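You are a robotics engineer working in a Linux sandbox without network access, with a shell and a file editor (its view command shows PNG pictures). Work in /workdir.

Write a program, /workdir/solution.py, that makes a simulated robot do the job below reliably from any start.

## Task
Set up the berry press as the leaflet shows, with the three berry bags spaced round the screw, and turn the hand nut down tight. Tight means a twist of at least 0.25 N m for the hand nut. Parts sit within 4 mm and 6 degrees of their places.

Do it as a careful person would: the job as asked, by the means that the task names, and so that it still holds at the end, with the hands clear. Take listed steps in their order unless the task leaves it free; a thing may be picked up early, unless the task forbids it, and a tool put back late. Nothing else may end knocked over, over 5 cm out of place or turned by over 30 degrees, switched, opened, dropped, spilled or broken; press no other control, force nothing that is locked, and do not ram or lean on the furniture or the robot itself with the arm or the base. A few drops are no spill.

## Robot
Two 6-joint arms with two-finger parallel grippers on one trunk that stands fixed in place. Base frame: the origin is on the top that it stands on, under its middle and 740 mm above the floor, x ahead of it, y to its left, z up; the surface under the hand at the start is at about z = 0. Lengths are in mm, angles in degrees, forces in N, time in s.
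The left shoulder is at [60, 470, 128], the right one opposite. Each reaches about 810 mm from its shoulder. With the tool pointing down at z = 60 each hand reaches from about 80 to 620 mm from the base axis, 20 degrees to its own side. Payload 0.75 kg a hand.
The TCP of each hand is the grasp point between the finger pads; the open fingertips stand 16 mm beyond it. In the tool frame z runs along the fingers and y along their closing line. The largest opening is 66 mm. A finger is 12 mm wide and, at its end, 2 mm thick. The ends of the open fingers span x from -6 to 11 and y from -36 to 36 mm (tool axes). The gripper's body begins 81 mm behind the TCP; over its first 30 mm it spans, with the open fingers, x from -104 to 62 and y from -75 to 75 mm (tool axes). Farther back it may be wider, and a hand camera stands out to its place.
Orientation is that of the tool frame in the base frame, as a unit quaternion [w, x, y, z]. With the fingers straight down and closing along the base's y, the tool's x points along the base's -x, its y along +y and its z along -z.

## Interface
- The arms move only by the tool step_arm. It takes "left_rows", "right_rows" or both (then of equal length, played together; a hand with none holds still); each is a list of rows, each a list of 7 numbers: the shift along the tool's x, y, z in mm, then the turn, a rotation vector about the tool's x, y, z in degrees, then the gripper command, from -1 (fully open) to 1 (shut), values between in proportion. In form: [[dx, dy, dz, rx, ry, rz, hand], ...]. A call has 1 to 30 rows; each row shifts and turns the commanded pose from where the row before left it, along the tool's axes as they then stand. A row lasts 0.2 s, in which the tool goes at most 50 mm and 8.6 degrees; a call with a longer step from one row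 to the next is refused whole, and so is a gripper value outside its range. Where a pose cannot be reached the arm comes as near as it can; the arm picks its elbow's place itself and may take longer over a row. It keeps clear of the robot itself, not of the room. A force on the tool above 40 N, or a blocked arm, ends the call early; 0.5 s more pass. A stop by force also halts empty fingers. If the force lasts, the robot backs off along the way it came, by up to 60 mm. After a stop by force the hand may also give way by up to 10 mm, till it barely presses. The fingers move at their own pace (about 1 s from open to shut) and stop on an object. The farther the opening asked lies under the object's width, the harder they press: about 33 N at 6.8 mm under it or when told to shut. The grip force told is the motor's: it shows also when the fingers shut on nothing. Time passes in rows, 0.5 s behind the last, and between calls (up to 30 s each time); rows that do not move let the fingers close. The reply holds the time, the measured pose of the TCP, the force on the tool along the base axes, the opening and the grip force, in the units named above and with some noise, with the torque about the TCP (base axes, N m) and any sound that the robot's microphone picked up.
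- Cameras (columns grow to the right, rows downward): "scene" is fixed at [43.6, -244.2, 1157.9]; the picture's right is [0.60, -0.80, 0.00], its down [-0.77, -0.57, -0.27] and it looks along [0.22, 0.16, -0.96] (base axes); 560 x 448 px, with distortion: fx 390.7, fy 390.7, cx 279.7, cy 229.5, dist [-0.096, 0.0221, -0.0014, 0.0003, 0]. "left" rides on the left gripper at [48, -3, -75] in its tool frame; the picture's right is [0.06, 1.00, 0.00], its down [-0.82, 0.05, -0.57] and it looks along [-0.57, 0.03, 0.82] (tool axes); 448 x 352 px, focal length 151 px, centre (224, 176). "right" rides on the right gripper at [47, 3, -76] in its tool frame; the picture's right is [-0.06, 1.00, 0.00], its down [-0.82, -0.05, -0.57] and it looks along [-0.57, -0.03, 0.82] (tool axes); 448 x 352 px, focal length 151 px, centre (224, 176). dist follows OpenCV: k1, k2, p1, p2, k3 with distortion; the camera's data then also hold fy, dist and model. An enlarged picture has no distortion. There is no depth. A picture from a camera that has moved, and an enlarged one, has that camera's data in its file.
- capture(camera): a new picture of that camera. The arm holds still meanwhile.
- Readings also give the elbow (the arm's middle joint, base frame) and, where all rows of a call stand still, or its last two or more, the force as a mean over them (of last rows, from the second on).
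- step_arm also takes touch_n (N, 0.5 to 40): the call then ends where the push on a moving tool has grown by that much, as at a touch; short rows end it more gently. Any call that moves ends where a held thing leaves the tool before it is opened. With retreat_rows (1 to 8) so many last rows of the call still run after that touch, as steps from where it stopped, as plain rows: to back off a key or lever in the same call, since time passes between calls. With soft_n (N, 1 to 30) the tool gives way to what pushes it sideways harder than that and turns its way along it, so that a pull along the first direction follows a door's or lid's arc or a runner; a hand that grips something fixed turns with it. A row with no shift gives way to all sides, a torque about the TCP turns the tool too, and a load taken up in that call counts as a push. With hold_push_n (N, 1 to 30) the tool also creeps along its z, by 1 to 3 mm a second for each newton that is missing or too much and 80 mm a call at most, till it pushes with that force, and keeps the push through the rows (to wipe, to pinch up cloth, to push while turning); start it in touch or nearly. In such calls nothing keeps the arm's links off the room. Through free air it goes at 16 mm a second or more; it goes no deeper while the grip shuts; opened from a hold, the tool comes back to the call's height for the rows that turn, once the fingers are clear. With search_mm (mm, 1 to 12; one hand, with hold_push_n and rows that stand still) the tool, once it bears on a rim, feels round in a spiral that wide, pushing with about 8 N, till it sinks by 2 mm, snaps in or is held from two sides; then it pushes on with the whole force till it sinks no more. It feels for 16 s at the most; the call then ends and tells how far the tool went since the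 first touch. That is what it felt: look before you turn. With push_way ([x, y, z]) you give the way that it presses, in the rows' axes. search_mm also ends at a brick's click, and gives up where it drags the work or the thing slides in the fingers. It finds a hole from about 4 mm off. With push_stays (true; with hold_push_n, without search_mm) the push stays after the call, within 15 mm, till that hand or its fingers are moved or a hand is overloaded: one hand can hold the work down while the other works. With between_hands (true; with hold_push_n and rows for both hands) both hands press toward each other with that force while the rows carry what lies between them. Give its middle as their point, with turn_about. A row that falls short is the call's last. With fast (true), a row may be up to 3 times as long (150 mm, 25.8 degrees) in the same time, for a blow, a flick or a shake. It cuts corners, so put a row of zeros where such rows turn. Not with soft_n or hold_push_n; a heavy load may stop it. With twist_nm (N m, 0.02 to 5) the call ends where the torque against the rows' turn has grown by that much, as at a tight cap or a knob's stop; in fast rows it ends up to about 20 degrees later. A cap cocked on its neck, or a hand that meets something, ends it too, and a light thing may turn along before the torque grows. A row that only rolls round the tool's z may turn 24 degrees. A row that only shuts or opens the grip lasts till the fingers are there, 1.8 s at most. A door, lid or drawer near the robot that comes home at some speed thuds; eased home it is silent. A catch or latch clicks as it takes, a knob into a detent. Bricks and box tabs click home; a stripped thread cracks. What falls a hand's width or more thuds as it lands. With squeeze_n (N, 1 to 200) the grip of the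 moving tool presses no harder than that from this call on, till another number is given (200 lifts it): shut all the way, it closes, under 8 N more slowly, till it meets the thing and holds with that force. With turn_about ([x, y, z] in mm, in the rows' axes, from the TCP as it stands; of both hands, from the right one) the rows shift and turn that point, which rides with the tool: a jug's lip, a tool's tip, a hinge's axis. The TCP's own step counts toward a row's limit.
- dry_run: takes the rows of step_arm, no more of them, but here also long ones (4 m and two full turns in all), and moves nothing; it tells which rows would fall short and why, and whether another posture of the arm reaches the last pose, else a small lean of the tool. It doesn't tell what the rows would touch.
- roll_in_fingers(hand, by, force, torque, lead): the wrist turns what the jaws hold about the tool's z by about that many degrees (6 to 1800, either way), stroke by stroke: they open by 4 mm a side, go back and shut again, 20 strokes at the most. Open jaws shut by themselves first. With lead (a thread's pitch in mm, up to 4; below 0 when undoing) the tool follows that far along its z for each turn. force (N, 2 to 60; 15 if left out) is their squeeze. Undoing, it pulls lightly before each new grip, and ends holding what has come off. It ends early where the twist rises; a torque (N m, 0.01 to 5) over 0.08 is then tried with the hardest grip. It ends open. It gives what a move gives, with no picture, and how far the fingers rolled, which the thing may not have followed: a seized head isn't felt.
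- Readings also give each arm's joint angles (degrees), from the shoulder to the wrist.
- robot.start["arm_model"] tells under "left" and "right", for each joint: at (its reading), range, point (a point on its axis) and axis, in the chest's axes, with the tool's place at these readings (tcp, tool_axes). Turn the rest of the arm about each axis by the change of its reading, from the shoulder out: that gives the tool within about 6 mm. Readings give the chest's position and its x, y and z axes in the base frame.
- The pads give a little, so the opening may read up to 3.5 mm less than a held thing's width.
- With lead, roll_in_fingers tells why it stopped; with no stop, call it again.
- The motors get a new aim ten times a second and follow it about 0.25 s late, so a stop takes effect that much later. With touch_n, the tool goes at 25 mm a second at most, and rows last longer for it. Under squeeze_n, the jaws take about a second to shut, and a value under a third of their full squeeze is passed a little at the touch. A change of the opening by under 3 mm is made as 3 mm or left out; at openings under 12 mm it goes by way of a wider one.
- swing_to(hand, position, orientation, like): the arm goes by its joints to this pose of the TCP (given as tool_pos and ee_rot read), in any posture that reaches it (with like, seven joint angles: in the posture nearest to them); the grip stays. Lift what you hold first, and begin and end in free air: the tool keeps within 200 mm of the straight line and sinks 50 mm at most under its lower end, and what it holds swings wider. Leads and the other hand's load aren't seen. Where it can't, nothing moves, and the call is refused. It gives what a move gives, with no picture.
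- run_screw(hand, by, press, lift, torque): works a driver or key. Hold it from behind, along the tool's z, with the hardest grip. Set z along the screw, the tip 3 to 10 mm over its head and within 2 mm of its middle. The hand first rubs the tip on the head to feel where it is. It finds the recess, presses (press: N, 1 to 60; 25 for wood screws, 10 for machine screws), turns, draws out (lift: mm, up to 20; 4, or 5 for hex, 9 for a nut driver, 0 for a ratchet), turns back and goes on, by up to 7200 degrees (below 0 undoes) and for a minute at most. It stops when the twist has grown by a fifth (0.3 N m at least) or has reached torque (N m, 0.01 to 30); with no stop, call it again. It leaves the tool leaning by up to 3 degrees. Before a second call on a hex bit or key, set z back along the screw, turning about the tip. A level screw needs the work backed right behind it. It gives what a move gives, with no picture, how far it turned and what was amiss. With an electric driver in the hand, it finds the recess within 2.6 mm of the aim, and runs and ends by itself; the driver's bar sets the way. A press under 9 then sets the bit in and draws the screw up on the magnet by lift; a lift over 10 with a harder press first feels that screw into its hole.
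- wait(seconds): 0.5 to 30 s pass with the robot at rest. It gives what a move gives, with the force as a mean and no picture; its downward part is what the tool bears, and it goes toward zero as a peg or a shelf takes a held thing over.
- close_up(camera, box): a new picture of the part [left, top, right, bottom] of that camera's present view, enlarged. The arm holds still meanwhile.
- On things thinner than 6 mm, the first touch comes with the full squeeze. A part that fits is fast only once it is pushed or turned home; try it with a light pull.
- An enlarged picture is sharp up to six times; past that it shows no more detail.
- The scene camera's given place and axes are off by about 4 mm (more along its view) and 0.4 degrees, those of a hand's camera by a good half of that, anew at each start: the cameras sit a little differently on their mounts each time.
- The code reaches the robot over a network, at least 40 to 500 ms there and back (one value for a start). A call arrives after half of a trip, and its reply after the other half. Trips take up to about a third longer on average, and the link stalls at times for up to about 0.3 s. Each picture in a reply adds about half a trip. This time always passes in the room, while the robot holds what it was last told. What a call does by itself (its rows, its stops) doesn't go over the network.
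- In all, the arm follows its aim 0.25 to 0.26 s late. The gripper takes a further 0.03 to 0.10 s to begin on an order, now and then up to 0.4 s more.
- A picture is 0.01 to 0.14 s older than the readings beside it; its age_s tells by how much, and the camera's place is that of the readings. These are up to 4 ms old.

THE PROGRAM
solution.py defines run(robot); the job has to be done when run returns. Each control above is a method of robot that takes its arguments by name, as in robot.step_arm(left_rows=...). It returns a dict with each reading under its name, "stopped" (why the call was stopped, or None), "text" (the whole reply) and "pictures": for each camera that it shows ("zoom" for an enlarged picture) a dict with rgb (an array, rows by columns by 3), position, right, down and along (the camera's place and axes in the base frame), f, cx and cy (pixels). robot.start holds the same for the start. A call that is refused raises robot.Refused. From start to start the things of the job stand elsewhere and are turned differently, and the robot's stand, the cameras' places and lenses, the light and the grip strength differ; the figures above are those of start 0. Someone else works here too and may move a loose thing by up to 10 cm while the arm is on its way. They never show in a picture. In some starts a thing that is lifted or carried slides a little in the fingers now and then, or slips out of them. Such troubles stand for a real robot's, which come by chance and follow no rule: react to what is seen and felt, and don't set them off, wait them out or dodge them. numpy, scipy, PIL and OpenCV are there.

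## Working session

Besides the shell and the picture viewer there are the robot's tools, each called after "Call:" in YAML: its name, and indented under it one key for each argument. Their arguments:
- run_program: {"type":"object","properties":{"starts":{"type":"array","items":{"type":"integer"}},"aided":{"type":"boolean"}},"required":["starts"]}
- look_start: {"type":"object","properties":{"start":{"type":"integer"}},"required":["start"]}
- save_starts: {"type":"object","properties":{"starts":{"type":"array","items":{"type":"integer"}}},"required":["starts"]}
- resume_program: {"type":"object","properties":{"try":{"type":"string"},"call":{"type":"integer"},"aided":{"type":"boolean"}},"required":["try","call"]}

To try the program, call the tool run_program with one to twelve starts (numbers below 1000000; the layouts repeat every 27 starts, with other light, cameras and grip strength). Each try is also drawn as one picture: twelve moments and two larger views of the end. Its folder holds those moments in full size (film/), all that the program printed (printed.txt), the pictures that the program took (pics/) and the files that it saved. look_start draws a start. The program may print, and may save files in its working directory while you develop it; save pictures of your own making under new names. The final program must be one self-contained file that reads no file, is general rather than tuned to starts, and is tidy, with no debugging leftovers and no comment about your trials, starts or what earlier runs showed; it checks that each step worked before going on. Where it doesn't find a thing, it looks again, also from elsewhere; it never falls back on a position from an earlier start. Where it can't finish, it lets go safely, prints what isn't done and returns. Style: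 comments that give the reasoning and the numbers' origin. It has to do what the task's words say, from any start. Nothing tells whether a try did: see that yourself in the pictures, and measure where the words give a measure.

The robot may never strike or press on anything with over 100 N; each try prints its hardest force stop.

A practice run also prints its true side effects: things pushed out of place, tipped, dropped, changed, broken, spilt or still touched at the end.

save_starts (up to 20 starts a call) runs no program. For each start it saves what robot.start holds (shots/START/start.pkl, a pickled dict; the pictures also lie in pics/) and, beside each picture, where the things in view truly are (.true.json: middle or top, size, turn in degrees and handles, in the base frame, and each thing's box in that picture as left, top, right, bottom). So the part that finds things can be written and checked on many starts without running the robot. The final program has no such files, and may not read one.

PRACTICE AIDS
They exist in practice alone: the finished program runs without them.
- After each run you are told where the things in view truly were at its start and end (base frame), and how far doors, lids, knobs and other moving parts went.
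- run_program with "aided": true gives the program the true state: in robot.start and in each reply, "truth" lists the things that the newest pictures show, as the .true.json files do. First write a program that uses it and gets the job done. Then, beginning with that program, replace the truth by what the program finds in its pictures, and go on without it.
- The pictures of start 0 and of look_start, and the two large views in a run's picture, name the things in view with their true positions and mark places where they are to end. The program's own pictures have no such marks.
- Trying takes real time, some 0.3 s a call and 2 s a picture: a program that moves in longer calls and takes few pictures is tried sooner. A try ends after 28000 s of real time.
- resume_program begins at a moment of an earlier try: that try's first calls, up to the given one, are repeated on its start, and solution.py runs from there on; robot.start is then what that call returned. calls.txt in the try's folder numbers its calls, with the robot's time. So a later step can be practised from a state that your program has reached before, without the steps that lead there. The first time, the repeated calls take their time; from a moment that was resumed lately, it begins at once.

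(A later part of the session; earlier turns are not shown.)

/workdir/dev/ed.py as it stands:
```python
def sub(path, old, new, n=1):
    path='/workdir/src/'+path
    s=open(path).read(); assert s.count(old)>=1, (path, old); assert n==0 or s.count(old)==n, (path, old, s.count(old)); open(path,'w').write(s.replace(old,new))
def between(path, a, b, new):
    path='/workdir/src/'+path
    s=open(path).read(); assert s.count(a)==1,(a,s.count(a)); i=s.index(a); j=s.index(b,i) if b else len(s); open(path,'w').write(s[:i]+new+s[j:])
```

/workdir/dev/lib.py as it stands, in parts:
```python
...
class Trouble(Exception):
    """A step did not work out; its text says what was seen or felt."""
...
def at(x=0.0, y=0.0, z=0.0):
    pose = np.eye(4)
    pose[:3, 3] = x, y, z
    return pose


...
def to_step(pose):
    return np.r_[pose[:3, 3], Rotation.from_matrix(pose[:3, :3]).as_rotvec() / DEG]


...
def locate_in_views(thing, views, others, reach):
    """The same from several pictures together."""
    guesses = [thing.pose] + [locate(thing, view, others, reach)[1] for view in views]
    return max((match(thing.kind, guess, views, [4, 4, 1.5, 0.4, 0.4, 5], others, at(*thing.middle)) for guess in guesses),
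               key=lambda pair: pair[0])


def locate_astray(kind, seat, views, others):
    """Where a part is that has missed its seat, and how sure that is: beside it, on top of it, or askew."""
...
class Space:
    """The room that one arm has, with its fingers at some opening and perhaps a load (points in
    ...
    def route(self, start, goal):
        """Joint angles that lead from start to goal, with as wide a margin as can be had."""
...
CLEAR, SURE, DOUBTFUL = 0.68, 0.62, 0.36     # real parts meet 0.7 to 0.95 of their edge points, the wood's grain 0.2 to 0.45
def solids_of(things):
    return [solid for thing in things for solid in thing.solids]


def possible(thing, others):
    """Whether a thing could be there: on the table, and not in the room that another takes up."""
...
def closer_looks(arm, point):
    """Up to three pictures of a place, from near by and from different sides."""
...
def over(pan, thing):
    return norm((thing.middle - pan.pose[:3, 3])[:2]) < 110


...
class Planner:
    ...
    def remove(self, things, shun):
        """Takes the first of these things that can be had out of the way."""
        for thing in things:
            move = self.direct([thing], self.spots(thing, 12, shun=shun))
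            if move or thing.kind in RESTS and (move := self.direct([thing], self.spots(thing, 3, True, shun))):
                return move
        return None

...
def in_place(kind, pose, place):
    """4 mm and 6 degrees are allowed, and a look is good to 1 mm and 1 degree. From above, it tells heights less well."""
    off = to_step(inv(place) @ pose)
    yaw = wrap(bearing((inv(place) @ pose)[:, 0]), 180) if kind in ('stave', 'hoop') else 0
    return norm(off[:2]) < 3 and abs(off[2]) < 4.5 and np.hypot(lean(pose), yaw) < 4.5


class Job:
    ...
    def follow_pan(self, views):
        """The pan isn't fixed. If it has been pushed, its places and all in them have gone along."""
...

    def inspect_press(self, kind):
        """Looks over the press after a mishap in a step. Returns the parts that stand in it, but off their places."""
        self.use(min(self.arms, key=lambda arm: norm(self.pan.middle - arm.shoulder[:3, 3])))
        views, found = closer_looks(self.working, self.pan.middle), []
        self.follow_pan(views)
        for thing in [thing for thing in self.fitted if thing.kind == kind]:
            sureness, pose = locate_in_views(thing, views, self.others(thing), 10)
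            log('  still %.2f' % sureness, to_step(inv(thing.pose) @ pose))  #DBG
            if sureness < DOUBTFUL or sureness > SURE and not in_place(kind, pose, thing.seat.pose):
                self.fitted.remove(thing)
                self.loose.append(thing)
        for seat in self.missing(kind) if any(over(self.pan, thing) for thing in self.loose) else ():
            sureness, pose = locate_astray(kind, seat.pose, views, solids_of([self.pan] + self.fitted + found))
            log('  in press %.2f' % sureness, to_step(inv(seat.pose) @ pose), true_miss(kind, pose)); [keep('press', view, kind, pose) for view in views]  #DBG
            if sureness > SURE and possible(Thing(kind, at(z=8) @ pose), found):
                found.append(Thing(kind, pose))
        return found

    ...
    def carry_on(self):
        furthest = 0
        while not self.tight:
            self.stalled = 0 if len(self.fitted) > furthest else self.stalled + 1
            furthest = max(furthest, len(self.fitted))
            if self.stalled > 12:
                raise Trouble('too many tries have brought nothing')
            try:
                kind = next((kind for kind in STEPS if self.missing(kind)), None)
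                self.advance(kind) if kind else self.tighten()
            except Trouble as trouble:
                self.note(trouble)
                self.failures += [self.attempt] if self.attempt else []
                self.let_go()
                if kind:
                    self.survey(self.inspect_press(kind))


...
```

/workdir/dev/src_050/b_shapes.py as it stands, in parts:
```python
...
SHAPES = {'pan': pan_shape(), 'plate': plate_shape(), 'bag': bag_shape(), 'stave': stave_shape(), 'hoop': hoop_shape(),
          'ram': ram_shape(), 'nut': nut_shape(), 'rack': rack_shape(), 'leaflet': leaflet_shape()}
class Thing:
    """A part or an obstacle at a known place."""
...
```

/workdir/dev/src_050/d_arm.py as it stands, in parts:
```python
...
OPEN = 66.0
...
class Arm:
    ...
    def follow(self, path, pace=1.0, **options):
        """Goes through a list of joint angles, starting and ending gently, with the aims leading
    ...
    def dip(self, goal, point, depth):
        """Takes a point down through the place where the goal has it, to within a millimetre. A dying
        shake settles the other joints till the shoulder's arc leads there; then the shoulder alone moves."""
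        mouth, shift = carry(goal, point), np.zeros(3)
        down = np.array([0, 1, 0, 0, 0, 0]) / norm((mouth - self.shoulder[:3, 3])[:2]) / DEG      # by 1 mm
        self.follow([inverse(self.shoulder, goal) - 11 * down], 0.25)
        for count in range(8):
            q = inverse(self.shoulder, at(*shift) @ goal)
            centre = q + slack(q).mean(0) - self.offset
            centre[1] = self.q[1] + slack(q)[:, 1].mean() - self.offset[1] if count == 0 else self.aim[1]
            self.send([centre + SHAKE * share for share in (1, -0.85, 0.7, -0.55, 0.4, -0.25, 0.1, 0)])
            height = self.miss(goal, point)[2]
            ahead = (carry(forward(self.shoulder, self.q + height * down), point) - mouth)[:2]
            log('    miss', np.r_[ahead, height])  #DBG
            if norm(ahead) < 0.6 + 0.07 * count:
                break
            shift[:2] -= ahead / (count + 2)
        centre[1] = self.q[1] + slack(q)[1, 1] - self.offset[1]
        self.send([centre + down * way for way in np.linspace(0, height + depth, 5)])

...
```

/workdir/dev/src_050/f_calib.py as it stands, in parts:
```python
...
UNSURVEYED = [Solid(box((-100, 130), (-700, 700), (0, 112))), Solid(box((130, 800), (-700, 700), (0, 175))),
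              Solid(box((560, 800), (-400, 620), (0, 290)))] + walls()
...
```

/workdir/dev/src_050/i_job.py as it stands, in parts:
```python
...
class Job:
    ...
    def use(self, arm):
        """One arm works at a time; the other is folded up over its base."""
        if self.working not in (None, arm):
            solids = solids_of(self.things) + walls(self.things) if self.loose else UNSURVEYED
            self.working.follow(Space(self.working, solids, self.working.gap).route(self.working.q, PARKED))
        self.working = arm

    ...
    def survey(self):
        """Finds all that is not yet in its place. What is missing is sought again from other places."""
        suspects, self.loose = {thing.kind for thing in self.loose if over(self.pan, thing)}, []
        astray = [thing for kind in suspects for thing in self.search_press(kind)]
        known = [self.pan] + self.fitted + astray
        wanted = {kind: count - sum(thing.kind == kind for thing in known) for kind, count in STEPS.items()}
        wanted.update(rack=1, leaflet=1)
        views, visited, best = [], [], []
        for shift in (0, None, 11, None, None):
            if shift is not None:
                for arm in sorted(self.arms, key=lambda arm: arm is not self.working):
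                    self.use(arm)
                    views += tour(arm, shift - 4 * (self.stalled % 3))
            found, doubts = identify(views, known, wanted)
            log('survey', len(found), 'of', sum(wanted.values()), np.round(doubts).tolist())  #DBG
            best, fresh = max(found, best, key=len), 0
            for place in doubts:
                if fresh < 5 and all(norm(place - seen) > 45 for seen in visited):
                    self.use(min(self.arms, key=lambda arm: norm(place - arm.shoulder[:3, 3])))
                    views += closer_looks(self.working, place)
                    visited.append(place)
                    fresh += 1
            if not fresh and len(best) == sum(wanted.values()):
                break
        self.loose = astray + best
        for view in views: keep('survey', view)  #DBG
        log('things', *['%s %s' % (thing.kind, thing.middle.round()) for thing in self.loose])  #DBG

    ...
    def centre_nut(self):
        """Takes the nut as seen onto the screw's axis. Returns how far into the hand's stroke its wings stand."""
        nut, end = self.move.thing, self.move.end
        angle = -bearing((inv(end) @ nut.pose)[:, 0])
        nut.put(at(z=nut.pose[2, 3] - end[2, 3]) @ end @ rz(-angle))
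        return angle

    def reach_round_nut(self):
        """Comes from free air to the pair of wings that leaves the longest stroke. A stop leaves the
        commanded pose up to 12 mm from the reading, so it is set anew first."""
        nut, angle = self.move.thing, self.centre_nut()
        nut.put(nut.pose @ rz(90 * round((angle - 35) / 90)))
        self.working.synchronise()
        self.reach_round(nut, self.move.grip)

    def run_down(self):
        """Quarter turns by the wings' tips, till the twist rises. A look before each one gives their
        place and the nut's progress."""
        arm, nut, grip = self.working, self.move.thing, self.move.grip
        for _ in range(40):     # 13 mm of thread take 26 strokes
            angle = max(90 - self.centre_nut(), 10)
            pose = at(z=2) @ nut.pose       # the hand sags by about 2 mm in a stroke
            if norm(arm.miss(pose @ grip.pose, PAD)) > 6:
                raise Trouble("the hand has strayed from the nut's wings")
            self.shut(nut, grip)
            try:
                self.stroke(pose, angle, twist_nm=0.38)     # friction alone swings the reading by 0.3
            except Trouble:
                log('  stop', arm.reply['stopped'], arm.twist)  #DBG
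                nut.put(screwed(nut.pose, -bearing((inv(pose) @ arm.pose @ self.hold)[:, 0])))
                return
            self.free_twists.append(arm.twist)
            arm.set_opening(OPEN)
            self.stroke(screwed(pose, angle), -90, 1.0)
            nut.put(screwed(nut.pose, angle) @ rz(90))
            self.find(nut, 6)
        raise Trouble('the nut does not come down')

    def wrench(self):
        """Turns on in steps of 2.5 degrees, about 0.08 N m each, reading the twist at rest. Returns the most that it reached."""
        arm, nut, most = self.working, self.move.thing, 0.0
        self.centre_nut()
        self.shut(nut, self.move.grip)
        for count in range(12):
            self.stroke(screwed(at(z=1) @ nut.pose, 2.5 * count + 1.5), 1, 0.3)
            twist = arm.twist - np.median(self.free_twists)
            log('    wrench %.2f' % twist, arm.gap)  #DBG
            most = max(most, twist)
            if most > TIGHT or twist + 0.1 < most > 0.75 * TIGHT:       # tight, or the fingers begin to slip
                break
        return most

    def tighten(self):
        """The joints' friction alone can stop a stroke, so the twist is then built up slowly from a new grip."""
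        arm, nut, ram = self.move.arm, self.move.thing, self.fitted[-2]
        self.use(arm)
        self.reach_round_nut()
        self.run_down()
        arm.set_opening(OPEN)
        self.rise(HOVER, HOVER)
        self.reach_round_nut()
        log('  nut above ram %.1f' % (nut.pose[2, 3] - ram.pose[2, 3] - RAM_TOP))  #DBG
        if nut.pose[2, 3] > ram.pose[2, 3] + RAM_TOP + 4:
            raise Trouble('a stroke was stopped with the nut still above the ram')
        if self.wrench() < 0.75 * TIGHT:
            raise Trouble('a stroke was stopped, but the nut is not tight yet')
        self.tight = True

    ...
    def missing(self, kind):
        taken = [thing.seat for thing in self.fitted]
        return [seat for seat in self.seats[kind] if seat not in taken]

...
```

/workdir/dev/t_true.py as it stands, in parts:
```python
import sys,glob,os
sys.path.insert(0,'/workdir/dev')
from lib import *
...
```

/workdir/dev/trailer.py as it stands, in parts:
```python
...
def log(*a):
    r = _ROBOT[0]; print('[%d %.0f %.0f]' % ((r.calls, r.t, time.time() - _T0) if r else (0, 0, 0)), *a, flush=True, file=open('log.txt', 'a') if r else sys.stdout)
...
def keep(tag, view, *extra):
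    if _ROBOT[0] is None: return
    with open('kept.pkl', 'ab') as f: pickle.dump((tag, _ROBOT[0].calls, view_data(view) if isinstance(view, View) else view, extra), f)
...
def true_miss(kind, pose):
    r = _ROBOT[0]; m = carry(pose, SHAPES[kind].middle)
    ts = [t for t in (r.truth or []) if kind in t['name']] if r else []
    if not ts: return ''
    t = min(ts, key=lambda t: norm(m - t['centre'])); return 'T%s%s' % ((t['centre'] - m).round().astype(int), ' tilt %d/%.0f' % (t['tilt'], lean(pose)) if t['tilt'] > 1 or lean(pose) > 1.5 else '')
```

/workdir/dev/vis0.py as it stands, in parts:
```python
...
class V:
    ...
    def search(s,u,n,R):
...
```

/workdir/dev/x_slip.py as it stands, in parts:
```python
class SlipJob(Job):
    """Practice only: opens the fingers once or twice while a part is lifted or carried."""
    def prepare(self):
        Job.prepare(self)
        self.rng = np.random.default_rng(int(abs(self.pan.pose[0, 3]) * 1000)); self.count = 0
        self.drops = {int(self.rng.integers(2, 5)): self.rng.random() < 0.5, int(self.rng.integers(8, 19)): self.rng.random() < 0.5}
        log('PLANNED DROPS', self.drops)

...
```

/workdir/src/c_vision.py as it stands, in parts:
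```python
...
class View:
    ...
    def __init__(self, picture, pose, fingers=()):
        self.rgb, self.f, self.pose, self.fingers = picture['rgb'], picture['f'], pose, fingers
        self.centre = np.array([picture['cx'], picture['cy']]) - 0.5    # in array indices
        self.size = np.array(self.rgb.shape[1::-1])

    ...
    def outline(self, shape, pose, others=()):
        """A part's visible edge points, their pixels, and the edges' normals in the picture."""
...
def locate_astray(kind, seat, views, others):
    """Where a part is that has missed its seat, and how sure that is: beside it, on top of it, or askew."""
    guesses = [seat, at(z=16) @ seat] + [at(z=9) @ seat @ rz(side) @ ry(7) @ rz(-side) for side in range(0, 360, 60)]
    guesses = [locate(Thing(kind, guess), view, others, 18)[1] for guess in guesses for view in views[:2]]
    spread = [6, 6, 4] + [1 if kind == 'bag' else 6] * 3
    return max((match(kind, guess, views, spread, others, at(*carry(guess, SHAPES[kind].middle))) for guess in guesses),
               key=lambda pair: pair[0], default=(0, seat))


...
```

```bash
cd /workdir && grep -n "MISHAP\|DROP" runs/051_start27/log.txt runs/051_start46/log.txt runs/051_start33/log.txt | cut -c1-150; n=$(grep -n "passed its limit" runs/051_start27/log.txt | cut -d: -f1); sed -n "$((n-22)),$((n+22))p" runs/051_start27/log.txt | cut -c1-200
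```

```text
runs/051_start27/log.txt:28:[153 167 171] PLANNED DROPS {2: False, 9: True}
runs/051_start27/log.txt:63:[202 260 255] DROP bag [467.48  30.89  27.16]
runs/051_start27/log.txt:64:[203 261 256] MISHAP dropped on purpose
runs/051_start27/log.txt:83:[335 402 398] MISHAP the bag is off its place and will be set anew
runs/051_start27/log.txt:115:[381 489 477] MISHAP the fingers shut to 0 mm on the bag
runs/051_start27/log.txt:132:[510 624 630] MISHAP the bag is off its place and will be set anew
runs/051_start27/log.txt:163:[556 699 699] DROP stave [192.83 -62.23  89.09]
runs/051_start27/log.txt:165:[557 700 700] MISHAP dropped on purpose
runs/051_start27/log.txt:387:[981 1382 1451] MISHAP the right arm was stopped: stopped in row 5 (right hand): the force on the tool passed its limit a
runs/051_start46/log.txt:28:[153 179 184] PLANNED DROPS {2: False, 8: True}
runs/051_start46/log.txt:53:[191 263 256] DROP bag [151.95  50.45  83.69]
runs/051_start46/log.txt:55:[192 264 257] MISHAP dropped on purpose
runs/051_start46/log.txt:128:[409 577 544] DROP stave [299.74 154.55  74.55]
runs/051_start46/log.txt:129:[410 578 545] MISHAP dropped on purpose
runs/051_start46/log.txt:346:[845 1309 1317] MISHAP the ram stays 19 mm above its place
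runs/051_start46/log.txt:438:[1126 1770 2108] MISHAP a stroke was stopped, but the nut is not tight yet
runs/051_start33/log.txt:30:[157 247 272] PLANNED DROPS {2: True, 13: False}
runs/051_start33/log.txt:50:[187 324 334] DROP bag [365.14 -55.56 112.47]
runs/051_start33/log.txt:51:[188 326 336] MISHAP dropped on purpose
runs/051_start33/log.txt:201:[515 915 973] DROP stave [430.67 425.24  39.4 ]
runs/051_start33/log.txt:202:[516 916 974] MISHAP dropped on purpose
runs/051_start33/log.txt:285:[733 1288 1366] MISHAP the hoop is not seen where it should be
[948 1335 1394] CHECKPOINT 15 948
[948 1335 1394] MOVE ram [ 397. -300.   27.] right ([0, 0, 46], 0, 0, 17) 0 0.0 False
[950 1339 1398]   found 0.95 [-0.23 -0.59  0.06 -0.05  0.05 -0.01] 
[952 1342 1399]     miss [1.68 0.89 0.6 ]
[953 1343 1401]   gap 37.4 31.1 [ 0.85  0.22 -0.99]
[956 1348 1408]   in hand 0.94 [ 1.01  2.17 -0.26 -0.06 -0.36  0.22] 
[958 1350 1409]   in hand 0.95 [-0.01  0.   -0.    0.04  0.01  0.  ] 
[959 1350 1410]   pan 0.00 0 [0. 0. 0.]
[961 1353 1413]     miss [ 0.04 -0.4   5.03]
[962 1355 1416]   entry [ -0.92   0.36 -10.55]
[963 1357 1422]   seated [-1.68  0.22  0.17]
[966 1360 1426]   found 0.96 [ 0.64  0.01  0.36 -0.12  0.01  0.01] 
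[966 1360 1426] CHECKPOINT 16 966
[966 1360 1426] MOVE nut [ 214. -262.   14.] right ([0, 0, 17], 0, 0, 17) 0 0.3 False
[968 1363 1429]   found 0.85 [-0.61 -0.34 -1.94  0.1  -0.05  0.03] 
[970 1366 1431]     miss [1.47 1.75 2.93]
[971 1367 1432]     miss [-0.05  1.27 -1.53]
[972 1369 1433]   gap 57.4 30.7 [ 0.12  0.94 -1.98]
[975 1375 1441]   in hand 0.84 [ 0.12  2.34  0.03  0.53 -0.24  0.  ] 
[977 1377 1443]   in hand 0.85 [-0.08  0.    0.03 -0.04  0.47 -0.23] 
[978 1377 1443]   pan 0.00 0 [0. 0. 0.]
[980 1380 1447]     miss [-0.25 -0.35  7.25]
[981 1382 1451] MISHAP the right arm was stopped: stopped in row 5 (right hand): the force on the tool passed its limit at 40 N (the readings are from after the stop); the commanded pose is now the me
[994 1406 1475]   pan again 0.63 [ 1.13 -0.72  0.7  -0.08 -0.21  0.64]
[1093 1478 1562] survey 3 of 3 []
[1093 1478 1562] things leaflet [640.  82. 129.] rack [367. 165.  12.] nut [ 135. -233.   13.]
[1093 1478 1562] MOVE nut [ 135. -233.   13.] right ([0, 0, 17], 0, 0, 17) 0 0.4 False
[1096 1491 1572]   found 0.83 [-0.14  1.6  -1.3  -0.15 -0.03  0.04] 
[1098 1494 1573]     miss [0.28 2.07 0.96]
[1099 1495 1574]     miss [-0.2  -1.02  1.5 ]
[1100 1497 1576]   gap 57.4 31.1 [-0.37 -1.25  1.15]
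[1103 1503 1582]   in hand 0.84 [ 1.52  2.25 -0.6  -0.    0.3   0.37] 
[1105 1504 1583]   in hand 0.87 [ 0.    0.07 -0.06  0.17  0.02 -0.26] 
[1106 1504 1584]   pan 0.00 0 [0. 0. 0.]
[1108 1507 1587]     miss [-0.34  0.25  8.24]
[1109 1509 1589]   entry [-0.16 -0.26 -1.46]
[1111 1514 1604]   tug [ 0.01 -0.02  0.41] [-6.2, -6.9, -30.6] None
[1112 1515 1607]   seated [-1.64  1.09 -1.09]
[1115 1518 1610]   found 0.82 [ 0.56  0.57  0.01 -0.11  0.16  0.25] 
[1115 1518 1610] CHECKPOINT 17 1115
[1118 1522 1613]   found 0.86 [-0.29 -0.82  0.04  0.    0.05  0.34] 
[1120 1525 1615]     miss [-0.06 -0.23  2.19]
[1121 1526 1618]   gap 57.4 30.4 [ 0.66 -0.7   1.1 ]
[1125 1535 1635]   found 0.86 [ 0.1  -0.46 -0.04 -0.03  0.01  0.09] 
[1126 1537 1639]   gap 57.4 30.9 [ 0.15 -0.12  1.57]
```

```bash
cd /workdir && sed -n 268,310p runs/051_start33/log.txt | cut -c1-200; echo; sed -n 330,372p runs/051_start46/log.txt | cut -c1-200; echo ...; sed -n 424,460p runs/051_start46/log.txt | cut -c1-200
```

```text
[708 1246 1324]   seated [-0.72 -0.73  0.73]
[711 1249 1327]   found 0.92 [-1.59 -0.36  1.22 -0.22  0.13  0.02] T[ 7  3 -2]
[711 1249 1327] CHECKPOINT 13 711
[711 1249 1327] MOVE stave [190.  89.  56.] left ([0, 0, 79], 90, 0, 17) 8 0.9 False
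[714 1257 1334]   found 0.94 [-1.03  0.49 -0.35  0.01 -0.08 -0.03] T[ 6  3 -2]
[716 1261 1336]     miss [ 0.9  -0.77  0.99]
[717 1262 1337]   gap 12.7 33.0 [ 0.97 -0.48 -0.46]
[720 1267 1343]   in hand 0.94 [-0.2  -0.4   0.5  -0.54  0.14 -0.03] T[ 6  2 -1]
[722 1270 1346]   in hand 0.94 [ 0.01 -0.01  0.02  0.01  0.01  0.  ] T[ 6  1 -1]
[723 1270 1346]   pan 0.65 32 [ 0.53  0.02 -1.02]
[725 1274 1350]     miss [-0.22  0.49  8.56]
[726 1276 1352]   entry [-0.23  1.18 -8.7 ]
[727 1278 1356]   seated [ 0.26 -0.59  1.5 ]
[730 1280 1360]   found 0.87 [ 0.83 -0.19  1.74  0.14 -0.13 -0.1 ] T[ 6  1 -2]
[730 1280 1360] CHECKPOINT 14 730
[730 1280 1360] MOVE hoop [ 253. -387.    7.] right ([60.0, -44.0, 12.0], -126, 0, 17) 0 13.1 False
[733 1288 1366]   found 0.16 [-0.11  0.36  0.72 -0.01  0.    0.35] T[ 44 -45   0]
[733 1288 1366] MISHAP the hoop is not seen where it should be
[743 1311 1385]   pan again 0.63 [-0.42 -0.35  0.13 -0.05  0.12  0.15]
[840 1400 1483] survey 5 of 5 []
[840 1400 1483] things leaflet [627.  33. 129.] rack [366. 270.  13.] ram [ 431. -179.   28.] hoop [ 305. -446.    7.] nut [126. -20.  12.]
[840 1400 1483] MOVE hoop [ 305. -446.    7.] right ([60.0, -44.0, 12.0], -126, 0, 17) 0 12.7 False
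[842 1414 1493]   found 0.86 [-0.44  0.55  0.63 -0.37  0.07  0.16] T[3 1 1]
[844 1418 1495]     miss [2.15 1.26 1.79]
[845 1420 1496]     miss [ 0.44 -0.16  0.68]
[846 1421 1498]   gap 2.4 32.8 [-0.23 -0.26 -0.72]
[850 1432 1510]   in hand 0.85 [-0.93 -0.11 -1.28 -1.27  0.41 -0.53] T[5 2 0] tilt 1/2
[852 1434 1513]   in hand 0.83 [ 0.06 -0.    0.17 -0.01 -0.65 -0.12] T[5 1 0]
[853 1434 1513]   pan 0.66 65 [0.05 0.   0.47]
[855 1439 1517]     miss [ 0.12 -0.05  7.58]
[856 1441 1520]   entry [ -0.07  -0.21 -10.58]
[857 1442 1523]   seated [ 0.09 -0.06  0.89]
[860 1446 1529]   found 0.88 [ 0.87  1.18 -0.68 -0.07  0.08  0.55] T[5 1 0]
[860 1446 1529] CHECKPOINT 15 860
[860 1446 1529] MOVE ram [ 431. -179.   28.] right ([0, 0, 46], 0, 20, 17) 0 2.0 False
[862 1451 1533]   found 0.95 [-0.49  0.11  0.2   0.04 -0.03  0.02] 
[864 1454 1535]     miss [ 0.83  0.11 -0.18]
[865 1456 1537]   gap 36.5 32.5 [ 0.3   0.33 -1.28]
[868 1461 1543]   in hand 0.94 [-0.86 -0.04 -0.57  0.12 -0.5  -0.04] 
[870 1462 1545]   in hand 0.95 [ 0.02 -0.01  0.01 -0.02 -0.    0.01] 
[871 1462 1546]   pan 0.00 0 [-0. -0.  0.]
[873 1467 1550]     miss [ 0.05 -1.    0.96]
[874 1470 1553]     miss [-1.   -1.5   0.65]

[824 1276 1270]   entry [ 0.09  0.7  -9.05]
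[825 1278 1274]   seated [0.71 0.51 0.07]
[828 1281 1281]   found 0.93 [-1.12 -0.04  0.43 -0.11  0.12 -2.64] T[5 0 0]
[828 1281 1281] CHECKPOINT 15 828
[828 1281 1281] MOVE ram [ 521. -245.   29.] right ([0, 0, 46], 0, 10, 17) 0 1.0 False
[830 1285 1285]   found 0.89 [-0.13 -0.34 -1.21  0.05 -0.08 -0.  ] 
[832 1288 1287]     miss [-0.71  0.56 -0.7 ]
[833 1290 1289]   gap 37.0 32.7 [-0.78  0.3  -2.04]
[836 1295 1296]   in hand 0.90 [-0.58 -0.54 -0.29  0.23 -0.45  0.03] 
[838 1296 1298]   in hand 0.90 [ 0.01 -0.01 -0.02  0.01 -0.03  0.  ] 
[839 1296 1299]   pan 0.00 0 [-0.  0.  0.]
[841 1301 1303]     miss [-1.73 -1.28  2.93]
[842 1303 1305]     miss [ 0.34 -1.    5.82]
[843 1305 1308]     miss [0.36 0.31 8.5 ]
[844 1307 1310]   entry [  0.99   0.34 -11.14]
[845 1309 1317]   seated [ 2.33  1.24 18.54]
[845 1309 1317] MISHAP the ram stays 19 mm above its place
[858 1334 1343]   pan again 0.69 [-0.33  0.13  0.15 -0.    0.02  0.07]
[957 1418 1434] survey 4 of 4 []
[957 1418 1434] things leaflet [651.  61. 128.] rack [364. 221.  12.] ram [ 128. -240.   29.] nut [140. -80.  12.]
[957 1418 1434] MOVE ram [ 128. -240.   29.] right ([0, 0, 46], 0, 10, 17) 0 1.1 False
[960 1432 1445]   found 0.93 [-0.6  -0.35 -1.03 -0.07 -0.1  -0.01] 
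[962 1435 1447]     miss [0.38 1.66 1.79]
[963 1436 1449]   gap 36.6 33.3 [0.46 1.66 1.39]
[966 1442 1456]   in hand 0.91 [ 0.14 -0.48 -0.04  0.01  0.11 -0.07] 
[968 1443 1458]   in hand 0.91 [-0.05 -0.04  0.05 -0.04  0.03  0.01] 
[969 1443 1459]   pan 0.00 0 [-0.  0.  0.]
[971 1448 1463]     miss [-1.08 -0.44  4.91]
[972 1450 1466]     miss [-0.8  -0.02  5.28]
[973 1452 1469]     miss [-0.23  0.48  6.78]
[974 1454 1471]   entry [  0.22   0.46 -11.47]
[975 1457 1478]   seated [ 0.8  -0.37  0.36]
[978 1460 1482]   found 0.89 [ 0.03 -0.05  0.38  0.   -0.12  0.  ] 
[978 1460 1482] CHECKPOINT 16 978
[978 1460 1483] MOVE nut [140. -80.  12.] right ([0, 0, 17], 0, 7, 17) 0 1.6 False
[980 1464 1486]   found 0.90 [-0.67 -0.04  0.08 -0.1  -0.02 -0.22] 
[982 1467 1488]     miss [-0.25  1.15  1.12]
[983 1468 1490]   gap 57.3 33.2 [-0.28  0.68 -0.58]
[986 1474 1496]   in hand 0.87 [ 0.3  -0.53  0.3   0.07  0.15  0.06] 
[988 1475 1498]   in hand 0.89 [-0.06 -0.02  0.09 -0.01 -0.02 -0.04] 
[989 1475 1498]   pan 0.00 0 [-0.  0.  0.]
[991 1479 1502]     miss [-0.76 -1.07  5.08]
[992 1482 1504]     miss [-0.33  0.44  5.97]
...
[1113 1753 2055]   nut above ram 2.3
[1114 1755 2059]   gap 57.5 32.5 [ 0.79 -0.34 -2.32]
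[1115 1756 2063]     wrench 0.02 57.5
[1116 1757 2067]     wrench 0.04 57.5
[1117 1758 2071]     wrench 0.01 57.5
[1118 1760 2075]     wrench -0.03 57.5
[1119 1761 2079]     wrench 0.00 57.5
[1120 1762 2083]     wrench 0.00 57.5
[1121 1763 2087]     wrench 0.00 57.5
[1122 1765 2091]     wrench 0.00 57.5
[1123 1766 2095]     wrench 0.03 57.5
[1124 1767 2099]     wrench 0.02 57.5
[1125 1768 2103]     wrench 0.02 57.5
[1126 1770 2108]     wrench 0.01 57.5
[1126 1770 2108] MISHAP a stroke was stopped, but the nut is not tight yet
[1133 1783 2120]   found 0.64 [ -0.84   0.42  -0.39   0.     0.14 -20.08] 
[1135 1787 2123]     miss [ 0.19  0.45 -2.09]
[1136 1789 2127]   gap 58.2 32.8 [ 0.57 -0.62 -2.18]
[1140 1796 2142]   found 0.88 [-0.65  0.46 -0.04  0.07  0.09 -9.76] 
[1141 1798 2146]   gap 58.2 33.0 [ 0.67 -0.76  0.78]
[1145 1808 2170]   found 0.90 [ -0.6    0.42  -0.1    0.06   0.11 -11.01] 
[1146 1810 2174]   gap 58.2 33.0 [0.38 0.27 0.93]
[1150 1821 2199]   found 0.88 [ -0.88   0.49  -0.13   0.05   0.05 -11.15] 
[1151 1823 2203]   gap 58.2 32.6 [ 0.51 -0.45  0.62]
[1152 1824 2206]   stop stopped in row 3 (right hand): the torque grew by the amount asked; the commanded pose is now the measured one -0.44
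[1157 1828 2211]   found 0.92 [ -0.71   0.34   0.18  -0.11  -0.01 -11.72] 
[1159 1832 2213]     miss [-0.65 -0.02 -0.2 ]
[1159 1832 2213]   nut above ram 0.7
[1160 1834 2217]   gap 57.5 31.8 [ 0.65 -0.43 -1.03]
[1161 1835 2220]     wrench 0.32 57.5
[1162 1836 2225]     wrench 0.50 57.3
[1167 1845 2232] END True
```

```bash
cd /workdir && python3 - <<'E'
import glob,re,numpy as np
F=[];Ls=[];Z=[]
for r in sorted(glob.glob('runs/0[345][0-9]_*/log.txt')):
    if int(r[5:8])<39: continue
    cur=[]
    for l in open(r):
        m=re.search(r'\]\s+miss \[(.*)\]',l)
        if m: cur.append(np.array(m.group(1).split(),float)); continue
        if ('entry' in l or 'seated' in l) and cur:
            F.append((np.hypot(*cur[0][:2]),r,l.split()[0])); Ls.append((np.hypot(*cur[-1][:2]),r,l.split()[0])); Z.append((max(c[2] for c in cur),r,l.split()[0]))
        cur=[]
for A in (F,Ls,Z):
    A.sort(reverse=True); print(len(A),[(round(a,1),r[5:-8],c) for a,r,c in A[:14]], np.percentile([a[0] for a in A],[50,90,99]))
E
sed -n '/^def go_looking/,/^def [a-z_]*(/p' src/f_calib.py; sed -n '/^def sighting(/,/^def [a-z_]*(/p' src/f_calib.py
```

```text
545 [(np.float64(14.3), '051_start44', '[1272'), (np.float64(13.8), '051_start44', '[1248'), (np.float64(13.7), '051_start44', '[1260'), (np.float64(12.9), '051_start44', '[1236'), (np.float64(11.0), '051_start44', '[1224'), (np.float64(4.2), '040_start13', '[670'), (np.float64(3.7), '040_start8', '[472'), (np.float64(3.2), '040_start8', '[454'), (np.float64(3.1), '048_start6', '[787'), (np.float64(2.9), '040_start8', '[479'), (np.float64(2.9), '051_start35', '[795'), (np.float64(2.8), '048_start6', '[703'), (np.float64(2.8), '040_start2', '[579'), (np.float64(2.7), '048_start6', '[749')] [0.9718539  1.84811558 3.9948354 ]
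545 [(np.float64(5.0), '040_start13', '[670'), (np.float64(3.6), '051_start44', '[1272'), (np.float64(3.6), '051_start44', '[1224'), (np.float64(2.7), '051_start44', '[1236'), (np.float64(2.2), '051_start44', '[1248'), (np.float64(1.4), '040_start13', '[689'), (np.float64(1.3), '040_start8', '[234'), (np.float64(1.2), '040_start2', '[203'), (np.float64(1.2), '039_start4', '[207'), (np.float64(1.2), '039_start1', '[318'), (np.float64(1.2), '039_start4', '[190'), (np.float64(1.1), '040_start18', '[342'), (np.float64(1.1), '051_start44', '[1260'), (np.float64(1.1), '040_start18', '[325')] [0.46010868 0.68419295 1.35769327]
545 [(np.float64(41.4), '040_start8', '[463'), (np.float64(40.1), '040_start8', '[454'), (np.float64(38.1), '040_start8', '[472'), (np.float64(36.7), '040_start8', '[446'), (np.float64(36.2), '040_start8', '[479'), (np.float64(36.0), '040_start8', '[485'), (np.float64(32.8), '048_start6', '[775'), (np.float64(31.1), '051_start44', '[1224'), (np.float64(29.8), '051_start44', '[1236'), (np.float64(28.5), '051_start44', '[1248'), (np.float64(23.9), '051_start44', '[1260'), (np.float64(19.2), '047_start13', '[1149'), (np.float64(18.1), '048_start6', '[787'), (np.float64(17.7), '051_start44', '[1272')] [ 8.72  11.486 34.552]
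def go_looking(arm, q):
    """Takes the arm to a posture above all things. Tells whether it got there: if not, other views will do."""
    try:
        arm.follow(Space(arm, UNSURVEYED).route(arm.q, q))
    except Trouble as trouble:
        log('NO LOOK', trouble, q)  #DBG
        arm.synchronise()
        return False
    return True


def sighting(arm, point, distance, azimuth, tilt, roll, off_axis):
def sighting(arm, point, distance, azimuth, tilt, roll, off_axis):
    """The tool pose that has a point in view `off_axis` degrees from the fingers' direction. Up to
    25 degrees the view is free; beyond that it is the wedge between the fingers."""
    ahead = arm.mount[:3, 3] + distance * np.array([-np.sin(off_axis * DEG), 0, np.cos(off_axis * DEG)])
    return at(*point) @ rz(azimuth) @ ry(180 - tilt) @ rz(roll) @ at(*-ahead)


class Calibration:
    """The readings are off by degrees, but nearly all of that is a fixed offset in each joint, in the
    camera's mount and in the arm's base. The pan's sockets make a good target: each picture of them tells where
    the camera truly is, and from many the offsets and the pan's own place follow together."""

    def __init__(self, arms):
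        self.arms, self.sightings, self.pan = list(arms), [], None
        self.red_spouts = np.zeros((2, 10))
        joints, mount, shoulder = [0.5, 1, 1, 3, 3, 3], [2.5] * 3 + [0.3] * 3, [4, 4, 1.5, 0.4, 0.4]
        self.spread = np.r_[(joints + mount + shoulder) * len(self.arms), 200, 200, 90]
        self.values = np.zeros(len(self.spread))

    def add(self, arm, view, pan_pose):
        if self.pan is None:
            self.pan = self.first = at(*pan_pose[:2, 3]) @ rz(bearing(pan_pose[:, 0]))
        pan_pose = pan_pose @ rz(36 * round(wrap(bearing(self.pan[:, 0]) - bearing(pan_pose[:, 0])) / 36))
        self.sightings.append((arm, view.reading, inv(view.pose) @ pan_pose @ PLATFORM))
        red = redness(view.smooth())
        for k in range(10):
            points = carry(pan_pose @ rz(36 * k), box((110, 118), (-6, 0, 6), (35,)))
            u, v = view.project(points[view.shows(points)]).round().astype(int).T
            self.red_spouts[:, k] += red[v, u].sum(), len(u)
        self.solve()

    def spout(self):
        """The pan's pose with x along the spout: the one place beside the rim that is red from all sides."""
        return self.pan @ rz(36 * np.argmax(self.red_spouts[0] / (self.red_spouts[1] + 6)))

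    def _adopt(self, values):
        for arm, own in zip(self.arms, values[:-3].reshape(len(self.arms), -1)):
            arm.offset, arm.mount = own[:6], arm.told_mount @ from_step(own[6:12])
            arm.shoulder = SHOULDER[arm.side] @ from_step(np.r_[own[12:], 0])
        self.pan = self.first @ at(*values[-3:-1]) @ rz(values[-1])

    def misses(self):
        back = inv(self.pan @ PLATFORM)
        return np.array([to_step(back @ forward(arm.shoulder, reading + arm.offset) @ arm.mount @ seen)
                         for arm, reading, seen in self.sightings])

    def solve(self):
        def residuals(values):
            self._adopt(values)
            misses = (self.misses() / [0.4, 0.4, 0.7, 0.2, 0.2, 0.15]).ravel()     # what a good fit leaves
            return np.r_[misses / (1 + (misses / 3) ** 2) ** 0.25, values / self.spread]
        self.values = least_squares(residuals, self.values, x_scale=self.spread.clip(max=10), max_nfev=25, ftol=1e-4).x
        self._adopt(self.values)


def match_pan(view, guess, reach, yaws=(0,), depths=(0,)):
```

```bash
cd /workdir && cp -r src dev/src_051 && python3 - <<'E'
import sys; sys.path.insert(0,'/workdir/dev')
from ed import *
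sub('f_calib.py','''    try:
        arm.follow(Space(arm, UNSURVEYED).route(arm.q, q))''','''    arm.opening = OPEN      # so the fingers hide least
    try:
        arm.follow(Space(arm, UNSURVEYED).route(arm.q, q))''')
sub('d_arm.py','''            if norm(ahead) < 0.6 + 0.07 * count:
                break
''','''            if norm(ahead) < 0.6 + 0.07 * count:
                break
            if norm(ahead) > 7:     # in free air the joints leave 4 mm at the most
                raise Trouble(f"something is in the {self.side} hand's way")
''')
between('i_job.py','    def inspect_press(self, kind):','        known = [self.pan] + self.fitted + astray','''    def seat_in(self, thing, seat):
        thing.seat = seat
        self.fitted.append(thing)

    def has_left(self, thing, views):
        """Whether a fitted part is seen to be gone or off its place. Before that is believed, it gets
        looks of its own, as the fingers may have hidden it."""
        for second in (False, True):
            if second:
                views += closer_looks(self.working, thing.middle)
            sureness, pose = locate_in_views(thing, views, solids_of({self.pan, *self.fitted} - {thing}), 10)
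            log('  still %.2f' % sureness, to_step(inv(thing.pose) @ pose))  #DBG
            if sureness > SURE and in_place(thing.kind, pose, thing.seat.pose):
                return False
        return 0 < sureness < DOUBTFUL or sureness > SURE

    def inspect_press(self, kind):
        """Looks over the press after a mishap in a step. Returns the parts that stand in it, but
        off their places, and the pictures."""
        self.use(self.nearer_arm(self.pan.middle))
        views, astray = closer_looks(self.working, self.pan.middle), []
        self.follow_pan(views)
        suspect = [thing.seat for thing in self.fitted if thing.kind == kind and self.has_left(thing, views)]
        self.fitted = [thing for thing in self.fitted if thing.seat not in suspect]
        for seat in self.missing(kind):
            if seat in self.visited:
                views += closer_looks(self.working, seat.pose[:3, 3])
            elif seat not in suspect:
                continue
            sureness, pose = locate_astray(kind, seat.pose, views[::-1], solids_of([self.pan] + self.fitted + astray))
            log('  in press %.2f' % sureness, to_step(inv(seat.pose) @ pose), true_miss(kind, pose)); [keep('press', view, kind, pose) for view in views]  #DBG
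            if sureness > SURE and in_place(kind, pose, seat.pose):
                self.seat_in(Thing(kind, pose), seat)
            elif sureness > SURE and possible(Thing(kind, at(z=8) @ pose), astray):
                astray.append(Thing(kind, pose))
        self.visited = {seat for seat in self.visited if any(over(self.pan, thing) for thing in astray)}
        return astray, views

    def survey(self, astray=(), views=()):
        """Finds all that is not yet in its place. What is missing is sought again from other places."""
        self.loose, astray, views = [], list(astray), list(views)
''')
E
grep -n "visited\|nearer_arm\|views, visited" src/i_job.py; cat dev/ed.py; sed -n '/^class Thing/,/^$/p' src/b_shapes.py; sed -n '/^class Thing/,$p' src/b_shapes.py
```

```text
92:        self.use(self.nearer_arm(self.pan.middle))
98:            if seat in self.visited:
108:        self.visited = {seat for seat in self.visited if any(over(self.pan, thing) for thing in astray)}
117:        views, visited, best = [], [], []
127:                if fresh < 5 and all(norm(place - seen) > 45 for seen in visited):
130:                    visited.append(place)
def sub(path, old, new, n=1):
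    path='/workdir/src/'+path
    s=open(path).read(); assert s.count(old)>=1, (path, old); assert n==0 or s.count(old)==n, (path, old, s.count(old)); open(path,'w').write(s.replace(old,new))
def between(path, a, b, new):
    path='/workdir/src/'+path
    s=open(path).read(); assert s.count(a)==1,(a,s.count(a)); i=s.index(a); j=s.index(b,i) if b else len(s); open(path,'w').write(s[:i]+new+s[j:])
class Thing:
    """A part or an obstacle at a known place."""

class Thing:
    """A part or an obstacle at a known place."""

    def __init__(self, kind, pose):
        self.kind, self.shape = kind, SHAPES[kind]
        self.seat, self.passing = None, False
        self.put(pose)

    def put(self, pose):
        self.pose, self.middle = pose, carry(pose, self.shape.middle)
        self.solids = [solid.moved(pose) for solid in self.shape.solids]


# The gripper in the tool frame, measured in pictures from the other hand. A row of FINGER
# is a cross-section: z, lowest and highest x, inner and outer face beyond half the opening.
FINGER = np.array([[16, -3.5, 9.5, 0, 2.5], [0, -9.5, 12.5, 1.5, 9], [-20, -16, 16, 4, 17],
                   [-45, -25, 26, 7, 26], [-81, -29, 30, 9, 29]])
GRIPPER_BODY = np.array(
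    [[0, y, -98, 25] for y in range(-60, 61, 20)]                           # the fingers' rail
    + [[-24, 0, -98, 20], [51, 0, -86, 16], [36, 0, -108, 20]]              # its middle, the camera
    + [[-88, 0, -122, 38], [-106, 0, -112, 20], [-52, 0, -122, 28]]         # the bracket
    + [[0, 0, z, 40] for z in (-135, -170, -200)], float)                   # motor and wrist


def finger_points(gap, side, levels, across):
    low, high, inner, outer = (np.interp(-levels, -FINGER[:, 0], FINGER[:, k]) for k in range(1, 5))
    return np.vstack([np.c_[low + (high - low) * share, side * (gap / 2 + face), levels]
                      for share in np.linspace(0, 1, across) for face in (inner, outer)])


def finger_solids(gap):
    return [Solid(finger_points(gap, side, FINGER[:, 0], 2)) for side in (-1, 1)]


def gripper_balls(gap):
    """The gripper as balls (x, y, z, radius); the slim fingers as points on their faces."""
    levels = np.array([16, 11, 5, -2, -10, -19, -29, -40, -52, -66, -80.0])
    points = np.vstack([finger_points(gap, side, levels, 4) for side in (-1, 1)])
    return np.vstack([np.c_[points, np.zeros(len(points))], GRIPPER_BODY])
```

```bash
cd /workdir && sed -n 48,72p runs/051_start33/log.txt | cut -c1-220; grep -h "in press" runs/05*/log.txt | awk '{print $6}' | sort -r | head -20 | tr '\n' ' '; grep -h "still" runs/051*/log.txt | awk '{print $5}' | sort | head -20 | tr '\n' ' '
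```

```text
[183 313 325]     miss [ 0.72 -0.41 -1.51]
[184 316 327]   gap 41.3 4.1 [-0.53 -0.87 -4.76]
[187 324 334] DROP bag [365.14 -55.56 112.47]
[188 326 336] MISHAP dropped on purpose
[198 349 354]   pan again 0.84 [ 0.34 -0.1  -0.22  0.1   0.04  0.01]
[198 349 358]   in press 0.21 [11.55 13.68  5.58 -4.21 -5.87  0.89] T[   8 -169  -58] tilt 95/7
[198 349 361]   in press 0.29 [ 2.46  0.94 14.97 -0.02 -0.11  0.  ] T[ -56 -152  -68] tilt 95/0
[198 349 363]   in press 0.25 [  0.99 -10.66  10.62  -7.21   1.44   0.63] T[ -61 -213  -63] tilt 95/7
[295 444 487]   found bag 1.67 0.72 [ 294.17 -187.53   20.31] lean 91
[295 444 502]   found stave 0.10 0.70 [215.14 148.98  55.63] lean 0
[295 444 502]   found stave 0.13 0.62 [263.93 391.88  56.56] lean 0
[295 444 502] survey 18 of 18 [[294.0, -188.0, 20.0], [264.0, 392.0, 57.0]]
[308 506 589]   found bag 1.72 0.71 [ 293.98 -187.41   20.59] lean 94
[308 506 601]   found stave 0.10 0.70 [215.14 148.98  55.63] lean 0
[308 506 601] survey 18 of 18 [[294.0, -187.0, 21.0]]
[308 506 601] things leaflet [627.  34. 128.] rack [366. 270.  12.] ram [ 431. -179.   28.] hoop [ 252. -386.    7.] nut [126. -21.  11.] bag [211. 210.  26.] bag [269. 333.  24.] stave [260. 465.  55.] stave [331. 467. 
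[308 506 602] MOVE bag [ 294. -187.   21.] right ([0, 0, 26], 0, 90, 17) 1 11.5 False
[311 545 625]   found 0.88 [ 0.29  0.09 -0.84  0.53 -2.06  2.71] T[4 2 0] tilt 95/92
[313 548 627]     miss [0.82 1.2  1.17]
[314 551 629]   gap 42.5 4.0 [ 0.2  -0.14 -0.64]
[317 560 638]   in hand 0.55 [-1.7  -0.03  0.34  0.   -0.99 -0.34] T[5 2 0] tilt 3/0
[319 562 640]   in hand 0.60 [-0.18 -0.04  0.09  0.    0.22 -0.05] T[5 1 0] tilt 4/1
[320 562 641]   pan 0.84 95 [ 0.19  0.54 -0.5 ]
[322 567 645]     miss [-1.98  0.05  7.69]
[323 570 647]     miss [ 0.1  -0.12  8.6 ]
0.86 0.59 0.54 0.49 0.47 0.47 0.45 0.44 0.44 0.44 0.43 0.42 0.42 0.42 0.42 0.41 0.40 0.40 0.36 0.35 0.00 0.00 0.56 0.67 0.72 0.74 0.75 0.75 0.80 0.80 0.80 0.81 0.81 0.81 0.81 0.81 0.81 0.81 0.82 0.82 
```

```bash
cd /workdir && python3 - <<'E'
import sys; sys.path.insert(0,'/workdir/dev')
from ed import *
between('i_job.py','    def seat_in(self, thing, seat):','        known = [self.pan] + self.fitted + astray','''    def has_left(self, thing, views):
        """Whether a fitted part is seen to be gone or off its place. Before that is believed, it gets
        looks of its own, as the fingers may have hidden it."""
        for second in (False, True):
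            if second:
                views += closer_looks(self.working, thing.middle)
            sureness, pose = locate_in_views(thing, views, solids_of(other for other in [self.pan] + self.fitted if other is not thing), 10)
            log('  still %.2f' % sureness, to_step(inv(thing.pose) @ pose))  #DBG
            if sureness > SURE and in_place(thing.kind, pose, thing.seat.pose):
                return False
        return 0 < sureness < DOUBTFUL or sureness > SURE

    def inspect_press(self, kind):
        """Looks over the press after a mishap in a step. Returns the parts that stand in it, but
        off their places, and the pictures."""
        self.use(self.nearer_arm(self.pan.middle))
        views, astray = closer_looks(self.working, self.pan.middle), []
        self.follow_pan(views)
        for thing in [thing for thing in self.fitted if thing.kind == kind and self.has_left(thing, views)]:
            self.fitted.remove(thing)
            self.loose.append(thing)
        for seat in self.missing(kind):
            if self.move and seat is self.move.seat:
                views += closer_looks(self.working, seat.pose[:3, 3])
            elif not any(over(self.pan, thing) for thing in self.loose):
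                continue
            sureness, pose = locate_astray(kind, seat.pose, views, solids_of([self.pan] + self.fitted + astray))
            log('  in press %.2f' % sureness, to_step(inv(seat.pose) @ pose), true_miss(kind, pose)); [keep('press', view, kind, pose) for view in views]  #DBG
            if sureness > SURE and in_place(kind, pose, seat.pose):
                self.fitted.append(Thing(kind, pose, seat))
            elif sureness > SURE and possible(Thing(kind, at(z=8) @ pose), astray):
                astray.append(Thing(kind, pose))
        return astray, views

    def survey(self, astray=(), views=()):
        """Finds all that is not yet in its place. What is missing is sought again from other places."""
        self.loose, astray, views = [], list(astray), list(views)
''')
sub('i_job.py','views, visited, best = [], [], []','visited, best = [], []')
sub('i_job.py','self.use(min(self.arms, key=lambda arm: norm(place - arm.shoulder[:3, 3])))','self.use(self.nearer_arm(place))')
sub('i_job.py','''    def prepare(self):''','''    def nearer_arm(self, place):
        return min(self.arms, key=lambda arm: norm(place - arm.shoulder[:3, 3]))

    def prepare(self):''')
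sub('i_job.py','self.survey(self.inspect_press(kind))','self.survey(*self.inspect_press(kind))')
sub('b_shapes.py','''    def __init__(self, kind, pose):
        self.kind, self.shape = kind, SHAPES[kind]
        self.seat, self.passing = None, False''','''    def __init__(self, kind, pose, seat=None):
        self.kind, self.shape = kind, SHAPES[kind]
        self.seat, self.passing = seat, False''')
sub('c_vision.py','''    guesses = [seat, at(z=16) @ seat] + [''','''    views = sorted(views, key=lambda view: -len(view.outline(SHAPES[kind], seat, others)[0]))[:4]
    guesses = [seat, at(z=16) @ seat] + [''')
sub('i_job.py','nut, end = self.move.thing, self.move.end','nut, end = self.fitted[-1], self.move.end')
sub('i_job.py','nut, angle = self.move.thing, self.centre_nut()','nut, angle = self.fitted[-1], self.centre_nut()')
sub('i_job.py','arm, nut, grip = self.working, self.move.thing, self.move.grip','arm, nut, grip = self.working, self.fitted[-1], self.move.grip')
sub('i_job.py','arm, nut, most = self.working, self.move.thing, 0.0','arm, nut, most = self.working, self.fitted[-1], 0.0')
sub('i_job.py','arm, nut, ram = self.move.arm, self.move.thing, self.fitted[-2]','arm, (ram, nut) = self.move.arm, self.fitted[-2:]')
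E
./build.sh dev/x_slip.py; grep -n "move.thing" src/i_job.py; awk -F'[][ ]' '$2>=1900' runs/051_start44/log.txt | grep -n "survey\|things" | cut -c1-100 | tail -12; ls -la runs/051_start44/kept.pkl; df -h /workdir | tail -1
```

```text
2107 solution.py
95:            self.fitted.remove(thing)
191:        arm, thing = move.arm, move.thing
278:            self.loose.remove(thing)
385:        log('MOVE', move.thing.kind, move.thing.middle.round(), move.arm.side, move.grip.name, self.seats[kind].index(move.seat) if move.seat.in_press else move.end[:3, 3], '%.1f' % move.cost, move.passing)  #DBG
387:        move.thing.seat, move.thing.passing = move.seat, move.passing
77:[2904 4534 6055] survey 5 of 7 [[341.0, -479.0, 43.0], [566.0, 81.0, 66.0], [525.0, 103.0, 17.0],
78:[2939 4627 6167] survey 5 of 7 [[400.0, 101.0, 58.0], [360.0, -35.0, 99.0], [357.0, -33.0, 100.0]
79:[3070 4789 6383] survey 5 of 7 [[613.0, 178.0, 140.0], [558.0, 269.0, 20.0], [608.0, 174.0, 122.0
80:[3098 4883 6535] survey 5 of 7 [[722.0, 457.0, 57.0], [605.0, 184.0, 144.0], [68.0, -555.0, 9.0],
81:[3105 4930 6643] survey 5 of 7 [[722.0, 457.0, 57.0], [605.0, 184.0, 144.0], [68.0, -555.0, 9.0],
82:[3105 4930 6644] things leaflet [636.  90. 129.] rack [367. 169.  12.] ram [ 573. -240.   29.] ho
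93:[3214 5059 6817] survey 5 of 7 [[376.0, 254.0, 33.0], [527.0, 143.0, 17.0], [336.0, -481.0, 62.0]
94:[3246 5149 6931] survey 5 of 7 [[743.0, 500.0, 52.0], [365.0, 110.0, 76.0], [332.0, -15.0, 80.0],
95:[3372 5319 7161] survey 5 of 7 [[758.0, 498.0, 40.0], [743.0, 500.0, 52.0], [754.0, 469.0, 44.0],
96:[3394 5395 7293] survey 5 of 7 [[612.0, 178.0, 141.0], [758.0, 498.0, 40.0], [743.0, 500.0, 52.0]
97:[3397 5436 7398] survey 5 of 7 [[718.0, 453.0, 60.0], [758.0, 498.0, 40.0], [609.0, 179.0, 143.0]
98:[3397 5436 7399] things leaflet [635.  91. 129.] rack [366. 169.  12.] ram [ 573. -241.   29.] ho
-rw-r--r-- 1 agent agent 406164035 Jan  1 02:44 runs/051_start44/kept.pkl
/dev/vda        252G   12G   71G  14% /
```

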